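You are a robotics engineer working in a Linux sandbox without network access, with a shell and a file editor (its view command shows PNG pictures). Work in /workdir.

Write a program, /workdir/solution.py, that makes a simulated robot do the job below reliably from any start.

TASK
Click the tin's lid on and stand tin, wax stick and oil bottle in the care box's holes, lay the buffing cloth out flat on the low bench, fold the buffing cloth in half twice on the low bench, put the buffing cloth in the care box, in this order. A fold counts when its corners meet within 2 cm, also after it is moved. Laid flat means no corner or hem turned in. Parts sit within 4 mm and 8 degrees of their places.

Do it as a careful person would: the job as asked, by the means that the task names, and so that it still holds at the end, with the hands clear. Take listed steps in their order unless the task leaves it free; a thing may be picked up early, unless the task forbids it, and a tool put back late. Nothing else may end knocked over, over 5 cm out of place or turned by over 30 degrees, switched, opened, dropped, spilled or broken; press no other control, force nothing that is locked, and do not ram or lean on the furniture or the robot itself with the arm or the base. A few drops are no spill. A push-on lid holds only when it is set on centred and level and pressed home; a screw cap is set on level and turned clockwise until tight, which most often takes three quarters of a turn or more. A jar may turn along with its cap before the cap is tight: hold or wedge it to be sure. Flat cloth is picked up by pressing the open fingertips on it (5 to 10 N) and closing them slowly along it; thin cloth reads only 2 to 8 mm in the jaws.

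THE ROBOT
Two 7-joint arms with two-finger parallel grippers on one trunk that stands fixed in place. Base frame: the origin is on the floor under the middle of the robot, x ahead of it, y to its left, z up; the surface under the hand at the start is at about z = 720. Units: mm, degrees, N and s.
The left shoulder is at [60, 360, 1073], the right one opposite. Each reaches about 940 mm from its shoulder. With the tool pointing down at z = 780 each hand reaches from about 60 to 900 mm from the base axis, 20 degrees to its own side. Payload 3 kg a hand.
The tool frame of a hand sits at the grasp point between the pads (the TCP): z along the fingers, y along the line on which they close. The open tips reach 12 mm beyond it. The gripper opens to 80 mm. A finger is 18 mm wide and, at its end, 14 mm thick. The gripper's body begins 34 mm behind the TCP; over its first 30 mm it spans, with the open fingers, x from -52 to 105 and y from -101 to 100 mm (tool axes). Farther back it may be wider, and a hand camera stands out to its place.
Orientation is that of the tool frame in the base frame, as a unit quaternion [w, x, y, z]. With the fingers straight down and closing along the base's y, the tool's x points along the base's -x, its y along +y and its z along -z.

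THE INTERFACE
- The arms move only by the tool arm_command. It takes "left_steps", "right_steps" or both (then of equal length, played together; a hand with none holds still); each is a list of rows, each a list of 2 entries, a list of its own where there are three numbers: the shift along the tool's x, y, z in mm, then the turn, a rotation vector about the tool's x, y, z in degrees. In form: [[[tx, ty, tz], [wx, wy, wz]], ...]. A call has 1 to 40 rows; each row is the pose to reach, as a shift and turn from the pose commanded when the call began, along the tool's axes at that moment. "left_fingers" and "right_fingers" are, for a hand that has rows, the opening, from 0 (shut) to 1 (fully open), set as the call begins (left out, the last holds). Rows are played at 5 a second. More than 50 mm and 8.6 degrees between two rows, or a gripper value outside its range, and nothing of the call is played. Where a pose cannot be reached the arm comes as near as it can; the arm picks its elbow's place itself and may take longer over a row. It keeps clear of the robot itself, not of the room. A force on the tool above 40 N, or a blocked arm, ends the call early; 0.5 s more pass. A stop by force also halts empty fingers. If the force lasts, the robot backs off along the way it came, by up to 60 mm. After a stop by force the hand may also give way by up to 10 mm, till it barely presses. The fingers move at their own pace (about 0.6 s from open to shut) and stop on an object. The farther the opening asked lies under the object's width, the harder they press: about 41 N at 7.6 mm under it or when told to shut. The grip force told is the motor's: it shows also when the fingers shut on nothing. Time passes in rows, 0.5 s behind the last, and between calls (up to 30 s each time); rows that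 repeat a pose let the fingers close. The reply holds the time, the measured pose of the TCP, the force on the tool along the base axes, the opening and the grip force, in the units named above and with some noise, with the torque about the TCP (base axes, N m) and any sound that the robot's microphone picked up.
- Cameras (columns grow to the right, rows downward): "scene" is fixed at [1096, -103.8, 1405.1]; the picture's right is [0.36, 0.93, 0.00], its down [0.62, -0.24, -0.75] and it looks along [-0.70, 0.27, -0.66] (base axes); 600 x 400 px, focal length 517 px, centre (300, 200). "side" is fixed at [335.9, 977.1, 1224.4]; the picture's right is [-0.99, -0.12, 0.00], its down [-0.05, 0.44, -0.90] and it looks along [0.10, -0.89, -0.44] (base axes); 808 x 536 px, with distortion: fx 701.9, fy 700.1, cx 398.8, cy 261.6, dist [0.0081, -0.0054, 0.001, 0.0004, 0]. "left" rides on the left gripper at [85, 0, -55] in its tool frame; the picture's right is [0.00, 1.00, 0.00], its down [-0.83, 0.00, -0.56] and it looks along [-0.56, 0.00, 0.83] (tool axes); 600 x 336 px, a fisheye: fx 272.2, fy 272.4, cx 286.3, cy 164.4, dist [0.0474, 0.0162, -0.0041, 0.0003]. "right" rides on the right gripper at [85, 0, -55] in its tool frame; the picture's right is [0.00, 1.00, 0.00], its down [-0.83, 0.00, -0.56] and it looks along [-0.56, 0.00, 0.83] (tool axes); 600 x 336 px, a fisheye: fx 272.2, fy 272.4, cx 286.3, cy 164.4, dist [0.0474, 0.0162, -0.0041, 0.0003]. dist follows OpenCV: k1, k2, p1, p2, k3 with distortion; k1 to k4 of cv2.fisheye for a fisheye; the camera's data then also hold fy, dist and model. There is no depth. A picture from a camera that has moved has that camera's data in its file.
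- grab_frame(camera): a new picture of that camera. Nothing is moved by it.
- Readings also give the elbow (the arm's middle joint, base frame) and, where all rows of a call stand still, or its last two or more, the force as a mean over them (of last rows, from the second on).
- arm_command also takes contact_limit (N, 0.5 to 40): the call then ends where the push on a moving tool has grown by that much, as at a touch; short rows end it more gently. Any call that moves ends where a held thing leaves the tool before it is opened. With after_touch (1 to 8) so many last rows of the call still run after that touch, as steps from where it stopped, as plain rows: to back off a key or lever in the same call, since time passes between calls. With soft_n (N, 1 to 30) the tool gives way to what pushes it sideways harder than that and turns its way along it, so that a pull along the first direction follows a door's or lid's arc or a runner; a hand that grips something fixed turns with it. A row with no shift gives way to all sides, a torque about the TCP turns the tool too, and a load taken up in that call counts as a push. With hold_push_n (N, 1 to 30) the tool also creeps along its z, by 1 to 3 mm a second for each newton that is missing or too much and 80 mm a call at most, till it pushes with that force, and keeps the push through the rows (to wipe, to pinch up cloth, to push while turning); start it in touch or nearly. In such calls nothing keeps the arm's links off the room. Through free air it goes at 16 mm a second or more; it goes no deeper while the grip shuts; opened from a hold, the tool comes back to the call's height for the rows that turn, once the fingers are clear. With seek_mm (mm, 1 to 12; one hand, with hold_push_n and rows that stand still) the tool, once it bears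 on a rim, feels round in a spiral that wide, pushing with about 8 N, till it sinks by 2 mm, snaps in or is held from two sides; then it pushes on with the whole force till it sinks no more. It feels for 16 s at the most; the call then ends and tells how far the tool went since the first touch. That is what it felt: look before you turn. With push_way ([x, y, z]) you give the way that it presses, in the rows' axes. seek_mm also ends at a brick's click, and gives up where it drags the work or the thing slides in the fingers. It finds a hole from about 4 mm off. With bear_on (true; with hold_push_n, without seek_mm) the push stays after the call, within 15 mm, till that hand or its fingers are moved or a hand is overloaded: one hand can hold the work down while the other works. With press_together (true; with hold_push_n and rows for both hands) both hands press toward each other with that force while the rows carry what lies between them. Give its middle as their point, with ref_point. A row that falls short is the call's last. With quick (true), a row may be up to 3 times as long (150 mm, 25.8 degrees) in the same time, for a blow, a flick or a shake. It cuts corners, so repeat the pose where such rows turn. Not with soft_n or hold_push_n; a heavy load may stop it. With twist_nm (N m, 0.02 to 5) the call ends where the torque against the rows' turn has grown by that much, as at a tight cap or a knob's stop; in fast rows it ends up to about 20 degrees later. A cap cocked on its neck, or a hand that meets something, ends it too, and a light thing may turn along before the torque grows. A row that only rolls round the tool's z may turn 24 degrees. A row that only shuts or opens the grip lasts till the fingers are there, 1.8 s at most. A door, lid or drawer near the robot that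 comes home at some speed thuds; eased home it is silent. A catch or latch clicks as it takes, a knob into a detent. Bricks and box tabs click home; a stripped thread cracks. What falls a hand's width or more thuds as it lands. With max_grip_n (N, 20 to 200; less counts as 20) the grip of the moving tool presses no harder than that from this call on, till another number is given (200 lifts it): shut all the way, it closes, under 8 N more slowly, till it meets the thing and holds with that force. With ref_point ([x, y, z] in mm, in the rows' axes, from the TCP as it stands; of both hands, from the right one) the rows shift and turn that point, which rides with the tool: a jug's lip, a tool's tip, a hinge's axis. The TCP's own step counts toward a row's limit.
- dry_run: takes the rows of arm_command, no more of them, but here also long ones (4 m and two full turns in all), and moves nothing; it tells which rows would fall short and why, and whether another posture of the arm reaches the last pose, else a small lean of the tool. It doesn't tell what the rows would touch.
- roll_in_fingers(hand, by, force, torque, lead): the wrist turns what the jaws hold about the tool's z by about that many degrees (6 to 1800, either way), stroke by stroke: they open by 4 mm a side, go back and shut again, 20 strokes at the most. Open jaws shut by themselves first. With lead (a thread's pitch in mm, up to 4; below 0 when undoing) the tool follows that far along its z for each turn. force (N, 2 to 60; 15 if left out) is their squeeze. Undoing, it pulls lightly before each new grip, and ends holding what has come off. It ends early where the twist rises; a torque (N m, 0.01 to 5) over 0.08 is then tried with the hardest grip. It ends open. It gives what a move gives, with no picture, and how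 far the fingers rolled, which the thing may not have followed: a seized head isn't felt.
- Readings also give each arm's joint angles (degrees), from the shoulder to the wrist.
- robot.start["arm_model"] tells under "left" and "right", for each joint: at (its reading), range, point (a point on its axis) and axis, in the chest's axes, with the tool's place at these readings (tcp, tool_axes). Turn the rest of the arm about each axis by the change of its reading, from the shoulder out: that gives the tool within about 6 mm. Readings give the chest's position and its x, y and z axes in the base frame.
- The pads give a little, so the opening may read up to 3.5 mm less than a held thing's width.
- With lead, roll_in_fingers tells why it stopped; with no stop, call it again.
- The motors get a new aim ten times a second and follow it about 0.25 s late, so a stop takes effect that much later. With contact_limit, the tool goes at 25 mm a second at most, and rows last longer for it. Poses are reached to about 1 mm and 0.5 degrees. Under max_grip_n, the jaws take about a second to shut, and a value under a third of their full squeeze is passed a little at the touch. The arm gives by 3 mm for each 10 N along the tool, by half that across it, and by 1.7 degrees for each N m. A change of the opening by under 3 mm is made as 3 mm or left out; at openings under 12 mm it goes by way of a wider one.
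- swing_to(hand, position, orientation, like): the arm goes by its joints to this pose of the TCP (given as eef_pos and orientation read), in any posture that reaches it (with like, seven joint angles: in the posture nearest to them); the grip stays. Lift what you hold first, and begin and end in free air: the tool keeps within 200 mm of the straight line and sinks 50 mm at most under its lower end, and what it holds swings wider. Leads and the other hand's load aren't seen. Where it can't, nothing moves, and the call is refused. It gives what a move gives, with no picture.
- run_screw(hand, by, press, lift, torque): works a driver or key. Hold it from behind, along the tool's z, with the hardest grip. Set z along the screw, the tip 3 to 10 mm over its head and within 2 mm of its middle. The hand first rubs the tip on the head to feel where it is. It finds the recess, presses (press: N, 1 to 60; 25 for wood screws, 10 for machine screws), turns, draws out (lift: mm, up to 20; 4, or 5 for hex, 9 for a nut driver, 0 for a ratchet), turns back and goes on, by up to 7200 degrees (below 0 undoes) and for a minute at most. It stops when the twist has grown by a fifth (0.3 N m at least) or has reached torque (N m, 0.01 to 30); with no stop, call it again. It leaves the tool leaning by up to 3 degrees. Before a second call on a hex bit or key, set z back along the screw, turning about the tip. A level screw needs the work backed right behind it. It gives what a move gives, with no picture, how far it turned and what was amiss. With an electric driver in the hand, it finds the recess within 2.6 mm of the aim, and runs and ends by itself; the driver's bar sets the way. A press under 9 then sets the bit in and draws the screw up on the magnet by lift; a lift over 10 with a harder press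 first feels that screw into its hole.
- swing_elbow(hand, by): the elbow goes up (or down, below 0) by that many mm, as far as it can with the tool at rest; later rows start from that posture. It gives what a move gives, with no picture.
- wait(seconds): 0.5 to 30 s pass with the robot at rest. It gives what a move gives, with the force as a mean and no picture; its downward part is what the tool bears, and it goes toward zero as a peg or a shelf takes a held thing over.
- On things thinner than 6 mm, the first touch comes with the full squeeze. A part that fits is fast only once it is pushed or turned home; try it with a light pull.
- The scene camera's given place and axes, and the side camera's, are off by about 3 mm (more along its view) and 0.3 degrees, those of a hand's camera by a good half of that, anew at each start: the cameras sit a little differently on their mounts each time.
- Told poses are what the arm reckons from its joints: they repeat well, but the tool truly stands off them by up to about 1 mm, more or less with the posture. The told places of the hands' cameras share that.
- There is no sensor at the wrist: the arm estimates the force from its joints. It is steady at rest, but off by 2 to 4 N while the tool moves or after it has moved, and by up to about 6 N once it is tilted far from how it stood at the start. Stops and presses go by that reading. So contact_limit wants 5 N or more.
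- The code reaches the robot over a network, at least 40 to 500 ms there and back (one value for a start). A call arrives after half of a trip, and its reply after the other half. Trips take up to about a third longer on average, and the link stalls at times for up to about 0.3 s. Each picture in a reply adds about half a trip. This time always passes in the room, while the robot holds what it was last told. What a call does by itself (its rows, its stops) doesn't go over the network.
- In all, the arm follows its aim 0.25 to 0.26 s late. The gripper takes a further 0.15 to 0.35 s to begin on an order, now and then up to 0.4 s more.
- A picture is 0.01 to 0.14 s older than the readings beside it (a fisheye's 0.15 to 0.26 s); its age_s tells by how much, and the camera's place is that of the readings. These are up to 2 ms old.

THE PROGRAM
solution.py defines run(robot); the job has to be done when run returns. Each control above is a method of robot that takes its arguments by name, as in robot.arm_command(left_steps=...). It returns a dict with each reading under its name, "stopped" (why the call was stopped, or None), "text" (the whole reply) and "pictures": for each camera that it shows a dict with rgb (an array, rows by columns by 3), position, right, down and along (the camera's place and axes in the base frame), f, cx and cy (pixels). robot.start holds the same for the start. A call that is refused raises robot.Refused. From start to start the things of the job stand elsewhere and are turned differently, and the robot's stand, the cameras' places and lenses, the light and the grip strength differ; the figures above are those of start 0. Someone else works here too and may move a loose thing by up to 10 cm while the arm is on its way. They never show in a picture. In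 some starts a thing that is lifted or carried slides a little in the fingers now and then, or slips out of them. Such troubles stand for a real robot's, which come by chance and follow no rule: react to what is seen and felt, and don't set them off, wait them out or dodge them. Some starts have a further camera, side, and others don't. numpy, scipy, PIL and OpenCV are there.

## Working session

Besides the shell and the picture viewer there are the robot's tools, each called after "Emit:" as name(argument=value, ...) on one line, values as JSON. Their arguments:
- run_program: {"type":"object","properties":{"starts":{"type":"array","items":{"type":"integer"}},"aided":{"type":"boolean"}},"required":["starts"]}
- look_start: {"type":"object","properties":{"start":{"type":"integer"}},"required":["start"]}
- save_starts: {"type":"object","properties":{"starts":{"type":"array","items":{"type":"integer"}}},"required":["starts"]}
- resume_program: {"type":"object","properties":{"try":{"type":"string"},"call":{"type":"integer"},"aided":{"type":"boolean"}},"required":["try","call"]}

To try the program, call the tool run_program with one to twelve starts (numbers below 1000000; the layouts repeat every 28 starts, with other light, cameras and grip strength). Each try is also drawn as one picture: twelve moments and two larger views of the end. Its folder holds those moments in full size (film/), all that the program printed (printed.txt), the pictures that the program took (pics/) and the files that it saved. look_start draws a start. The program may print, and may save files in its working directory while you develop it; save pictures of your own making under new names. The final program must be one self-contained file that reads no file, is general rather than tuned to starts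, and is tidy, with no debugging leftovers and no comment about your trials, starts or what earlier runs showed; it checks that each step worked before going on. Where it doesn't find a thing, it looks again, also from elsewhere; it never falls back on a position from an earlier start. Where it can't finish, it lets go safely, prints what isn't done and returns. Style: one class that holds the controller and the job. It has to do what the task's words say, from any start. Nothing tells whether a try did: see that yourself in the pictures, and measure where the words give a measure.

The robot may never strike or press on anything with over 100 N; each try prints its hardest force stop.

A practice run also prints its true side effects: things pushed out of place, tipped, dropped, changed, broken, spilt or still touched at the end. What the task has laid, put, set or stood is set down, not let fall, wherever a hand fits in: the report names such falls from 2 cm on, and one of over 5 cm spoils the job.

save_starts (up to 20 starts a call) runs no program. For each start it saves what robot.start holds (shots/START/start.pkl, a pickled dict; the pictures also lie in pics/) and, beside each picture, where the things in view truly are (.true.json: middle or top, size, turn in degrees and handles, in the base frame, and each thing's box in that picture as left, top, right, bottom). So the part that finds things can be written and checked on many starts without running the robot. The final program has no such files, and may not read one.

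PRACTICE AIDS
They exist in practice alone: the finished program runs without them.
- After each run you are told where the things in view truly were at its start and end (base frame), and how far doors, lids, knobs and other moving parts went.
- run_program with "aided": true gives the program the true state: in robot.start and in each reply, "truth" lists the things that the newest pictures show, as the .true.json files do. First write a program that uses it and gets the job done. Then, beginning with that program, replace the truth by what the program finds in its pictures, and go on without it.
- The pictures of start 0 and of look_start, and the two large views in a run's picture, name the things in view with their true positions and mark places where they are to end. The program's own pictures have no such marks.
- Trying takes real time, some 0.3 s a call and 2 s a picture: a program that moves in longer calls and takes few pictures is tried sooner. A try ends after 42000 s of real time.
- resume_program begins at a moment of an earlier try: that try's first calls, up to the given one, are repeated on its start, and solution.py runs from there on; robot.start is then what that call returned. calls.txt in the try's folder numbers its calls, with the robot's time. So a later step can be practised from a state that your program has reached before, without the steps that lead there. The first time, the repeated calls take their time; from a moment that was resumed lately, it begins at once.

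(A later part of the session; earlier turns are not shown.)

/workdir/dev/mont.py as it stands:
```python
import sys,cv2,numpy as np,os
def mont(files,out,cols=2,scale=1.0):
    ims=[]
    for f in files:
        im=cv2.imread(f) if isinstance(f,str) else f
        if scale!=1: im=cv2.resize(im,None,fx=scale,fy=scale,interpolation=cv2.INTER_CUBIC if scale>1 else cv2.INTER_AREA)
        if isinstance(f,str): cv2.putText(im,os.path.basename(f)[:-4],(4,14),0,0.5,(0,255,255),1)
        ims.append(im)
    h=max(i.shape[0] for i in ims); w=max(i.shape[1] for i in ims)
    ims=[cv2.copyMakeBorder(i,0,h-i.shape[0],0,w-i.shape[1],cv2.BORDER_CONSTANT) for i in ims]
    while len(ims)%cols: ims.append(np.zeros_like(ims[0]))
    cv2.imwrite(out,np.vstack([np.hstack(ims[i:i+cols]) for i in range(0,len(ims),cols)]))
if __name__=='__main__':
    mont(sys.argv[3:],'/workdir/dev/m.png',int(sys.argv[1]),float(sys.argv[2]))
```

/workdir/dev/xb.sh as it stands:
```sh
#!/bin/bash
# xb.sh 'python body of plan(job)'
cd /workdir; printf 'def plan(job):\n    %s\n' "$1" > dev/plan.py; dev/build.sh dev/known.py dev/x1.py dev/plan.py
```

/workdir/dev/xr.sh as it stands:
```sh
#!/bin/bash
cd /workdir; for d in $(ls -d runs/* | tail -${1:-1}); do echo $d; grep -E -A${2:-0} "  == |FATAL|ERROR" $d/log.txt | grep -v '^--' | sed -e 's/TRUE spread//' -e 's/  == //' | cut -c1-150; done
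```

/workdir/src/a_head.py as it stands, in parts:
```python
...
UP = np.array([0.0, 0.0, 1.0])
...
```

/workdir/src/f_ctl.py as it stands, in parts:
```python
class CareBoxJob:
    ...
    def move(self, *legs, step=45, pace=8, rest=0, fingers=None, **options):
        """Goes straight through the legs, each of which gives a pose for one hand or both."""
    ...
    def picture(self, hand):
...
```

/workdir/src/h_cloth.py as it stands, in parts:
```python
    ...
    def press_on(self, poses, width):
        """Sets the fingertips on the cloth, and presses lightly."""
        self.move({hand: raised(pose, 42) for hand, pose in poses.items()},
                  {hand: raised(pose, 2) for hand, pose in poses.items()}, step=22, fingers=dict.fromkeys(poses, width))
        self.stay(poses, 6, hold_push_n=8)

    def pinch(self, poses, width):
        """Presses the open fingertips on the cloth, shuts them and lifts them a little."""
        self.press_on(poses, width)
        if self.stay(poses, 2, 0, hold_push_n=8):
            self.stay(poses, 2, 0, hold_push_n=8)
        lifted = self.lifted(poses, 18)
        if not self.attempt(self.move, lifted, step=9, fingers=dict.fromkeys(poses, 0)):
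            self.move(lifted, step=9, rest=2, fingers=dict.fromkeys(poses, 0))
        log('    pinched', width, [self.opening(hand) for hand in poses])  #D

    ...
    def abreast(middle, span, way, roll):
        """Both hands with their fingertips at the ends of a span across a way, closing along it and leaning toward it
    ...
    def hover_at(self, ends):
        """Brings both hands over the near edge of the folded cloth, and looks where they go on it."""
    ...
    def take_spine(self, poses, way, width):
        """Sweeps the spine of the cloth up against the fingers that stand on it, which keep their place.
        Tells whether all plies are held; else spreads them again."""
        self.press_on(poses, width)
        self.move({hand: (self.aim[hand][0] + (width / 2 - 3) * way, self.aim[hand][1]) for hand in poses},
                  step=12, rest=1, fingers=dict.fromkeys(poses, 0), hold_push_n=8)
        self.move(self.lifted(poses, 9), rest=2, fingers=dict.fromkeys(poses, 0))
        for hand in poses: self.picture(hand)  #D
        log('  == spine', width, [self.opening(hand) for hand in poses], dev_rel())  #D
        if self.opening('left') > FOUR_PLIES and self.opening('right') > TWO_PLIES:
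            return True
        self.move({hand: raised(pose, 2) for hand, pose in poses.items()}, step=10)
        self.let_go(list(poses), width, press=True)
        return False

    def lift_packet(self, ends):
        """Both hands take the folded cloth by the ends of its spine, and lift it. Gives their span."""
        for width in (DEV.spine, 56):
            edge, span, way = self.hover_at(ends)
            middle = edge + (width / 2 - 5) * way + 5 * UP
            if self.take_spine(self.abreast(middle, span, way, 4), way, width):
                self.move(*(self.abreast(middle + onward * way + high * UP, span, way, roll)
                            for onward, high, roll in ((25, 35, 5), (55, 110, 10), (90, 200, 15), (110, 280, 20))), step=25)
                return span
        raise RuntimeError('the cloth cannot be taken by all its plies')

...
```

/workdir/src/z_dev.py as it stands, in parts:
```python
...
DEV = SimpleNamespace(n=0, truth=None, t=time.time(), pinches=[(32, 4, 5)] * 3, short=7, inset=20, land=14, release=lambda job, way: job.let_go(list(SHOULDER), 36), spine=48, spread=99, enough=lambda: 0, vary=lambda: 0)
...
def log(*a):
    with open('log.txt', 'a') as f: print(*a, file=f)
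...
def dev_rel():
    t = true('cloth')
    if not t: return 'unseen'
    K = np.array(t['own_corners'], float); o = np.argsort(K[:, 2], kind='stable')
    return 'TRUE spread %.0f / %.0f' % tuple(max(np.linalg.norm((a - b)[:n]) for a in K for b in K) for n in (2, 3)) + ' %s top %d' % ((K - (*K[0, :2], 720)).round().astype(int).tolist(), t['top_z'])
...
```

View /workdir/dev/m.png

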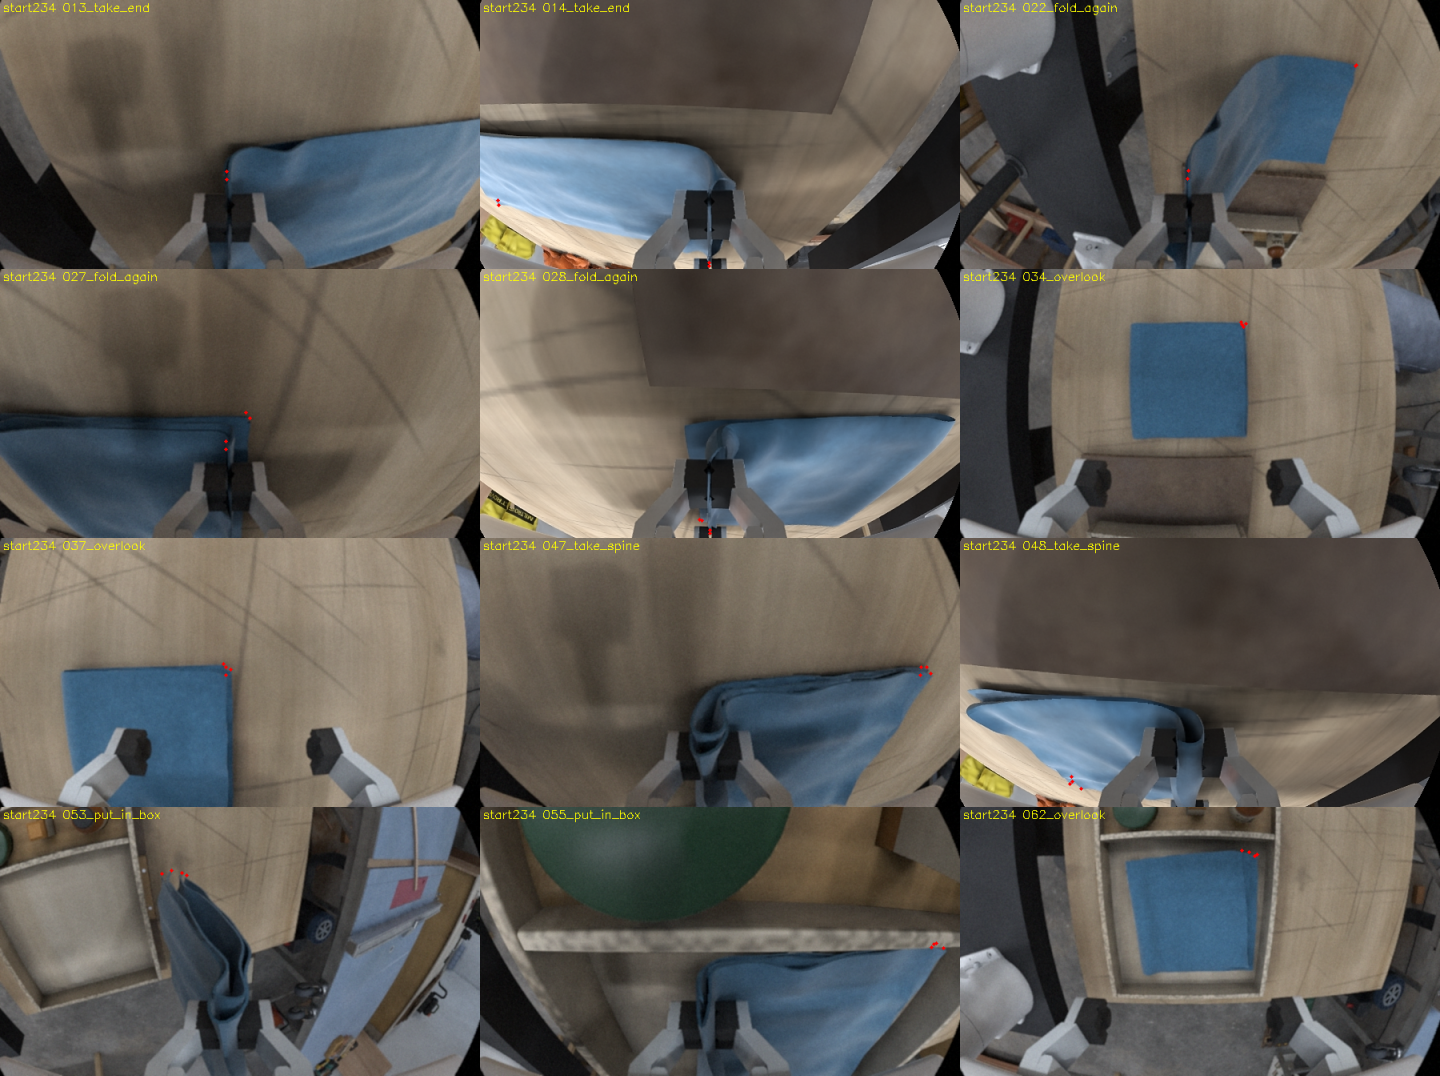

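```bash
cd /workdir; python - <<'E'
p='src/h_cloth.py'; s=open(p).read()
def rep(a,b,n=1):
    global s
    assert s.count(a)>=1, a
    s=s.replace(a,b,n)
rep("""        for width in (DEV.spine, 56):
            edge, span, way = self.hover_at(ends)
            middle = edge + (width / 2 - 5) * way + 5 * UP
            if self.take_spine(self.abreast(middle, span, way, 4), way, width):""","""        for width, beside, roll, DEV.drift in DEV.spine:
            edge, span, way = self.hover_at(ends)
            middle = edge + (width / 2 - beside) * way + 5 * UP
            if self.take_spine(self.abreast(middle, span, way, roll), way, width):""")
rep("(width / 2 - 3) * way, self.aim","(width / 2 - 3) * DEV.drift * way, self.aim")
rep("""        self.press_on(poses, width)
        self.move({hand: (self.aim[hand][0] + (w""","""        self.press_on(poses, width)
        self.picture('left'); log('  == pressed', dev_rel())  #D
        self.move({hand: (self.aim[hand][0] + (w""")
open(p,'w').write(s)
E
dev/xb.sh 'DEV.spine = [(34, 6, 7, 0), (40, 6, 6, 0), (48, 5, 4, 1)]; c = job.fold_again(strip(job)); job.put_in_box(c)'
```

```text
(no output)
```

Emit:
resume_program(try="072_start234", call=190, aided=true)

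```text
start 234: the program ran to its end; ended at 393 s after 53 calls; force stops 0; side effects: care cloth is still touched; picture: runs/077_start234/film.png
truly, at the start (base frame, mm): polish tin middle [349.0, 40.0, 754.0], turned -90.0 degrees; wax stick middle [495.0, 38.0, 768.0], turned -82.0 degrees; oil bottle middle [550.0, 38.0, 783.0], turned -90.0 degrees; polish lid middle [438.0, 38.0, 743.0], turned -90.0 degrees; buffing cloth middle [452.0, 263.0, 739.0], its own corners [[443.0, 410.0, 727.0], [459.0, 253.0, 721.0], [439.0, 156.0, 721.0], [382.0, 284.0, 721.0]], 25% lying open; low bench top [583.0, 240.0, 720.0], turned -90.0 degrees; care box top [450.0, -219.0, 743.0], turned -90.0 degrees; care box middle [450.0, -180.0, 757.0], turned -90.0 degrees; care kit board middle [450.0, -130.0, 735.0], turned -90.0 degrees
truly, at the end (base frame, mm): polish tin middle [385.0, -66.0, 760.0], turned -108.0 degrees; wax stick middle [461.0, -65.0, 774.0], turned -90.0 degrees; oil bottle middle [521.0, -65.0, 789.0], turned -90.0 degrees; polish lid middle [385.0, -66.0, 775.0], turned -109.0 degrees; buffing cloth middle [591.0, -243.0, 887.0], its own corners [[588.0, -251.0, 753.0], [598.0, -144.0, 827.0], [586.0, -145.0, 810.0], [580.0, -242.0, 758.0]], 8% lying open; low bench top [583.0, 240.0, 720.0], turned -90.0 degrees; care box top [450.0, -219.0, 743.0], turned -90.0 degrees; care box middle [450.0, -180.0, 757.0], turned -90.0 degrees; care kit board middle [450.0, -130.0, 735.0], turned -90.0 degrees
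truly, parts that move: first castor wheel turns from 0 (shut) to 360 (open) degrees: -0 at the start, -0 to -0 on the way, -0 at the end
```

```bash
cd /workdir; dev/xr.sh 1 | grep -v drawn; d=$(ls -d runs/* | tail -1); python dev/show.py raw 3 0.8 $d/p*take_spine.pkl $d/p*put_in_box.pkl
```

```text
runs/077_start234
folded 350.0 [173. 351. 173. 363.] stray 4 TRUE open 0.51 top 733 sides [6, 355, 8, 353] diag [355, 353] z [2, 1, 1, 8]
grip 32 [2.6, 1.9]  341 / 342 [[0, 0, 25], [0, -7, 21], [341, -7, 1], [339, -3, 8]] top 748
left behind -1.00  293 / 299 [[0, 0, 63], [-1, -7, 60], [292, -5, 1], [290, -1, 8]] top 787
over  13 / 20 [[0, 0, 18], [-1, -7, 16], [6, 2, 1], [4, 5, 1]] top 743
folded 175.0 [177. 180. 173. 174.] stray 5  16 / 17 [[0, 0, 9], [-4, -7, 12], [-12, 2, 1], [-14, 5, 5]] top 740
spread 15.5
pressed  16 / 17 [[0, 0, 9], [-4, -7, 12], [-12, 2, 1], [-14, 5, 5]] top 737
spine 34 [10.2, 3.5]  17 / 17 [[0, 0, 8], [-15, -3, 13], [-12, 5, 1], [-15, 8, 6]] top 745
hanging [9.6, 3.2]  108 / 130 [[0, 0, 69], [15, 107, 141], [2, 108, 124], [-7, 9, 73]] top 1024
FATAL ), (48, 5, 4, 1)]; c = job.fold_again(strip(job)); job.put_in_box(c)
```

View /workdir/dev/m.png

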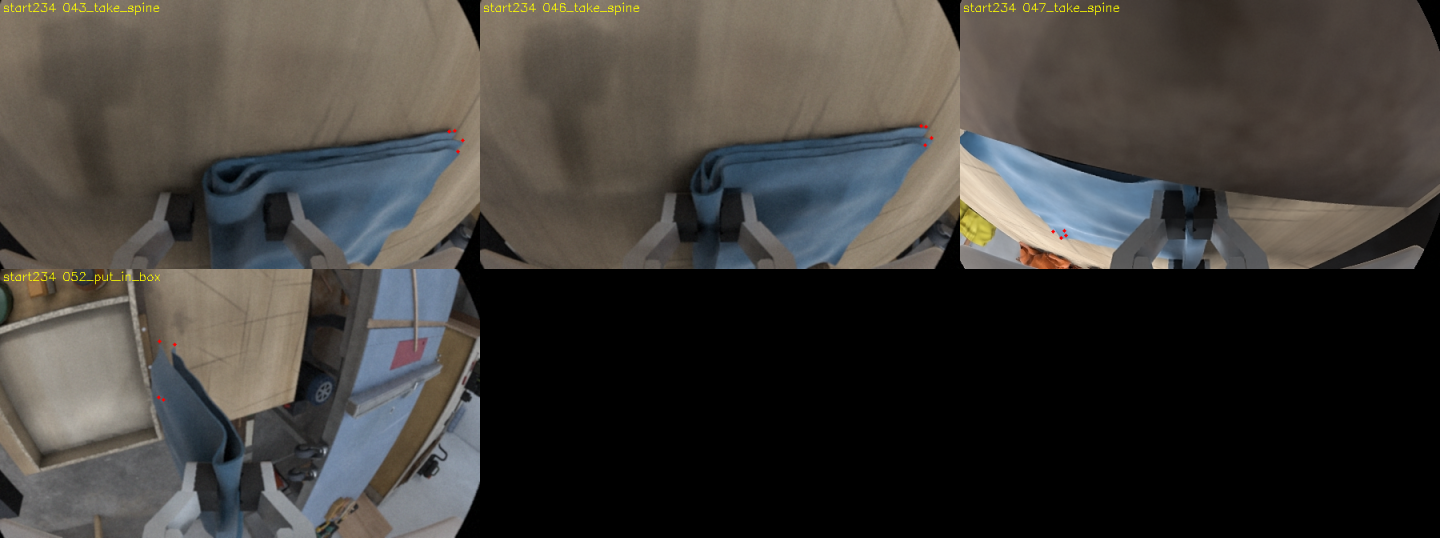

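```bash
cd /workdir; ls; ls dev dev/src; wc -l dev/src/*
```

```text
__pycache__
dev
pics
runs
shots
solution.py
src
src_bak_014
src_bak_015
src_bak_020
src_bak_021
src_bak_022
src_bak_039
src_bak_054
start0
dev:
apex.py
base0.py
base1.py
boxtrack.py
build.sh
c1.py
c2.py
c3.py
c4.py
c5.py
c6.py
c7.py
calib.py
calib2.py
cam.py
ck.py
crop.py
cur.py
cz.py
d_see_old.py
e1.py
e2.py
e3.py
e4.py
e5.py
e6.py
e7.py
e8.py
e9.py
errs.py
f1.txt
f1bad.py
f1stat.py
f2.txt
f3.py
fake.py
fake2.py
fake3.py
firstout.py
gather.py
grips.py
hang.py
k2.py
k3.py
k4.py
kin.py
known.py
lg.sh
lib.py
m.png
m1.png
main.py
mont.py
names.py
ov.py
pin.py
plan.py
presses.py
r1.py
rawm.py
scene_0.png
scene_1.png
scene_2.png
seq.py
sheets.py
show.py
sol021.py
spot_old.txt
src_009
src_069
src_072
state.py
story.sh
summ.py
t1.py
t2.py
t3.py
t4.py
t_conf.py
t_f2.py
t_load.py
t_pack.py
t_reach.py
t_spot.py
t_wax.py
tangle.py
tipgeo.py
tmp
tmp2
touch.py
train.py
unc.py
v1.py
v2.py
v3.py
v4.py
v5.py
w1.py
w2.py
x1.py
x1_old.py
xb.sh
xr.sh
xv.py
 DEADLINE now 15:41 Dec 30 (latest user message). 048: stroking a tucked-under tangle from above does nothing
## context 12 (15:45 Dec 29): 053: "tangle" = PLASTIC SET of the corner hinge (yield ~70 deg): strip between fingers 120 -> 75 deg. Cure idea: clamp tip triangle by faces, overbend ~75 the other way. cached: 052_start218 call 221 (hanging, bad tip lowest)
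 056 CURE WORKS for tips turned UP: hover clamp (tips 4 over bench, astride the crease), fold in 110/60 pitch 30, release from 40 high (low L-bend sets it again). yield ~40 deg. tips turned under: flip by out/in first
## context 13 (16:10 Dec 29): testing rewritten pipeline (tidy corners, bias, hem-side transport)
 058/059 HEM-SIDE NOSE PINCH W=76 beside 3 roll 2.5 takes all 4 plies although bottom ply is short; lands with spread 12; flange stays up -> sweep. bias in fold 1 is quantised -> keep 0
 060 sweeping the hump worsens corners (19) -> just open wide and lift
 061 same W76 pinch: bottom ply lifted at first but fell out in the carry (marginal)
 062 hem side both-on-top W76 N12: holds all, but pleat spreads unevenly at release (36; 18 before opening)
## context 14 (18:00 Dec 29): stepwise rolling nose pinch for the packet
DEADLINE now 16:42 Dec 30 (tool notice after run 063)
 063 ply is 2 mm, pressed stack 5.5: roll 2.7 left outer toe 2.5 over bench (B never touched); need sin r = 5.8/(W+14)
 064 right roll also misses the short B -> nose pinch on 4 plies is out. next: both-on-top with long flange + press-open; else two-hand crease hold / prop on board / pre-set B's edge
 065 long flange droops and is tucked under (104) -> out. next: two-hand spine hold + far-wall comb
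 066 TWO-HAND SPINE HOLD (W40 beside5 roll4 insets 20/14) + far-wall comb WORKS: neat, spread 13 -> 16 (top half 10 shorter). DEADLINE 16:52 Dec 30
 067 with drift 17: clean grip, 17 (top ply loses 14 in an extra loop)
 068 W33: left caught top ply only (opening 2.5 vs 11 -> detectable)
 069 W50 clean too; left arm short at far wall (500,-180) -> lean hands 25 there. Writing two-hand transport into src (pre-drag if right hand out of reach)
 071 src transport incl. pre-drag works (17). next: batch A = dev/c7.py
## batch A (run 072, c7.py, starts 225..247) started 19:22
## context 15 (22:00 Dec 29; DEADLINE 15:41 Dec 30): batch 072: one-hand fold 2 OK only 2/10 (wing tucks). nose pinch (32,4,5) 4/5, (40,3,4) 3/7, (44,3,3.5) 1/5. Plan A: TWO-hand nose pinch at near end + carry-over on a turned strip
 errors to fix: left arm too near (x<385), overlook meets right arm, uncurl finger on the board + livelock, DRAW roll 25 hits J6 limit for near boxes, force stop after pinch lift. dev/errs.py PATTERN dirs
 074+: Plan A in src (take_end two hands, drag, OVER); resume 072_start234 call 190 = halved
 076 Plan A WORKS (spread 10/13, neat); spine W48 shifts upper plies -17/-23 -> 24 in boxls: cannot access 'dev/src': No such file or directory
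wc: 'dev/src/*': No such file or directory
```

```bash
cd /workdir; wc -l src/*; cat dev/build.sh dev/xb.sh dev/xr.sh dev/c7.py; cat src/z_dev.py
```

```text
   62 src/a_head.py
    4 src/b_colours.py
   56 src/c_geom.py
   54 src/c_geom2.py
  249 src/d_see.py
   97 src/e_sheet.py
  176 src/f_ctl.py
  346 src/g_rigid.py
  631 src/h_cloth.py
   52 src/i_job.py
   55 src/z_dev.py
 1782 total
#!/bin/bash
# usage: build.sh main.py   (dev build)
cd /workdir; cat src/[a-y]_*.py src/z_dev.py "$@" > solution.py; python -m py_compile solution.py
#!/bin/bash
# xb.sh 'python body of plan(job)'
cd /workdir; printf 'def plan(job):\n    %s\n' "$1" > dev/plan.py; dev/build.sh dev/known.py dev/x1.py dev/plan.py
#!/bin/bash
cd /workdir; for d in $(ls -d runs/* | tail -${1:-1}); do echo $d; grep -E -A${2:-0} "  == |FATAL|ERROR" $d/log.txt | grep -v '^--' | sed -e 's/TRUE spread//' -e 's/  == //' | cut -c1-150; done


def run(robot):
    import os, re
    m = re.search(r'start(\d+)', os.getcwd()); v = int(m.group(1)) if m else 0
    DEV.k = STARTS.index(v) if v in STARTS else v
    def vary():
        DEV.k += 1
        DEV.pinches = [((32, 4, 5), (40, 3, 4))[DEV.k % 2], (44, 3, 3.5), (36, 2, 4)]
        log('  == variant', DEV.pinches[0])
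    def enough():
        if time.time() - DEV.t > LIMIT: raise TimeoutError('time')
    DEV.enough, DEV.vary = enough, vary
    job = CareBoxJob(robot)
    try:
        job.persist(job.take_stock)
        job.persist(job.close_tin)
        for name in HOLES: job.persist(job.stow, name)
        log('  == rigid done')
    except Exception as e:
        log('FATAL', traceback.format_exc()[-500:])
        job.load = None; job.attempt(job.recover)
    try:
        for _ in range(9):
            job.pack_cloth(); log('  == boxed')
            if time.time() - DEV.t > LIMIT - 1500: break
            job.park('right')
    except TimeoutError:
        log('FATAL time')
    except Exception as e:
        log('FATAL', traceback.format_exc()[-600:])
    job.free_hands()
STARTS = [225, 227, 228, 230, 232, 234, 235, 238, 239, 241, 244, 247]
LIMIT = 8400


import pickle, time, traceback
DEV = SimpleNamespace(n=0, truth=None, t=time.time(), pinches=[(32, 4, 5)] * 3, short=7, inset=20, land=14, release=lambda job, way: job.let_go(list(SHOULDER), 36), spine=48, spread=99, enough=lambda: 0, vary=lambda: 0)
TRUE = {'open tin': 'polish tin', 'tin': 'polish tin', 'lid': 'polish lid', 'stick': 'wax stick', 'bottle': 'oil bottle', 'cloth': 'buffing cloth', 'box': 'care box'}
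def log(*a):
    with open('log.txt', 'a') as f: print(*a, file=f)
def true(name):
    for t in DEV.truth or []:
        if t['name'] == TRUE[name] and 'centre' in t: return t
def dev_call(job, paths, first, options):
    DEV.n += 1; r = job.reading; DEV.truth = r.get('truth')
    known = ('eef_pos', 'orientation', 'force', 'torque', 'opening', 'angles', 'elbow', 'chest', 'clock', 'text', 'pictures', 'truth', 'stopped', 'joints allow', 'stops so far')
    extra = {k: v for k, v in r.items() if not any(w in k for w in known)}
    for h, p in paths.items():
        pm, rm = job.pose(h); g = p[first:first + 40][-1]
        log(f'  #{DEV.n} {h[0]} t={r["clock"]} rt={time.time()-DEV.t:.0f} n={len(p)} {",".join(k[:6] for k in options)} at {pm.round()} err {(pm-g[0]).round(1)} {angle_between(rm, g[1]):.1f} F {np.round(r[h+"_contact_force"])} op {r[h+"_opening"]} J {np.round(r[h+"_joint angles"]).astype(int).tolist()} {r["stopped"] or ""} {extra or ""}')
def dev_dry(job, hand, poses, reply):
    DEV.n += 1
    bad = [v for k, v in reply.items() if 'fall short' in k]
    if bad: log(f'  #{DEV.n} dry {hand} {poses[-1][0].round()} side {twist(hand, *poses[-1])[1]:.0f} FAIL', str(bad)[:140])
def dev_picture(job, hand, picture, reply):
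    DEV.n += 1; DEV.truth = reply.get('truth')
    import inspect
    note = [f.function for f in inspect.stack()[2:5] if f.function not in ('look', '<listcomp>')][0]
    log(f'  #{DEV.n} picture {hand} {note}', ' '.join(f"{k[0]}{np.array(true(k)['centre']).astype(int).tolist()}/{true(k)['tilt']}" for k in ('tin', 'lid', 'stick', 'bottle') if true(k)) if not getattr(DEV, 'cloth', 0) else '')
    if getattr(DEV, 'cloth', 0) and true('cloth'): t = true('cloth'); log('     cloth', np.array(t['own_corners']).astype(int).tolist(), 'top', t['top_z'], 'open', t['lies_open'])
    pickle.dump({'pic': picture, 'truth': DEV.truth, 'white': job.white[hand], 'load': job.load and dict(vars(job.load)), 'last': {k: v for k, v in job.reading.items() if k not in ('pictures', 'text', 'arm_model')}}, open(f'p{DEV.n:03d}_{note}.pkl', 'wb'))
def dev_thing(job, name, pose, note):
    t = true(name)
    if pose is None: return log('   ', note, name, 'None')
    log('   ', note, name, pose.middle.round(1), 'tilt %.0f az %.0f match %.2f' % (tilt(pose), azimuth(pose.axes[:, 2 if tilt(pose) > 1 else 0]), pose.match), t and f"err {(pose.middle - t['centre']).round(1)} true tilt {t['tilt']}")
def dev_cloth():
    t = true('cloth')
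    if not t: return ''
    K = np.array(t['own_corners'], float)
    return 'TRUE open %.2f top %.0f sides %s diag %s z %s' % (t['lies_open'], t['top_z'], sides(K).round().astype(int).tolist(), np.linalg.norm(K[:2] - K[2:], axis=1).round().astype(int).tolist(), (K[:, 2] - 720).astype(int).tolist())
def dev_rel():
    t = true('cloth')
    if not t: return 'unseen'
    K = np.array(t['own_corners'], float); o = np.argsort(K[:, 2], kind='stable')
    return 'TRUE spread %.0f / %.0f' % tuple(max(np.linalg.norm((a - b)[:n]) for a in K for b in K) for n in (2, 3)) + ' %s top %d' % ((K - (*K[0, :2], 720)).round().astype(int).tolist(), t['top_z'])
def dev_tip(tip):
    t = true('cloth')
    if not t: return ''
    K = np.array(t['own_corners'], float); d = K - tip
    return 'true %s z %s' % (d[np.argmin(np.linalg.norm(d, axis=1))].round().astype(int).tolist(), np.sort(d[:, 2]).astype(int).tolist())
def dev_abs():
    t = true('cloth')
    return np.array(t['own_corners']).astype(int).tolist() if t else ''
def dev_corner(tip):
    t = true('cloth')
    if not t: return ''
    K = np.array(t['own_corners'], float); k = np.argmin(np.linalg.norm(K - tip.point, axis=1))
    return 'TRUE K%d short %.0f z %.0f' % (k, (tip.point - K[k]) @ tip.out, K[k, 2] - 720)
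```

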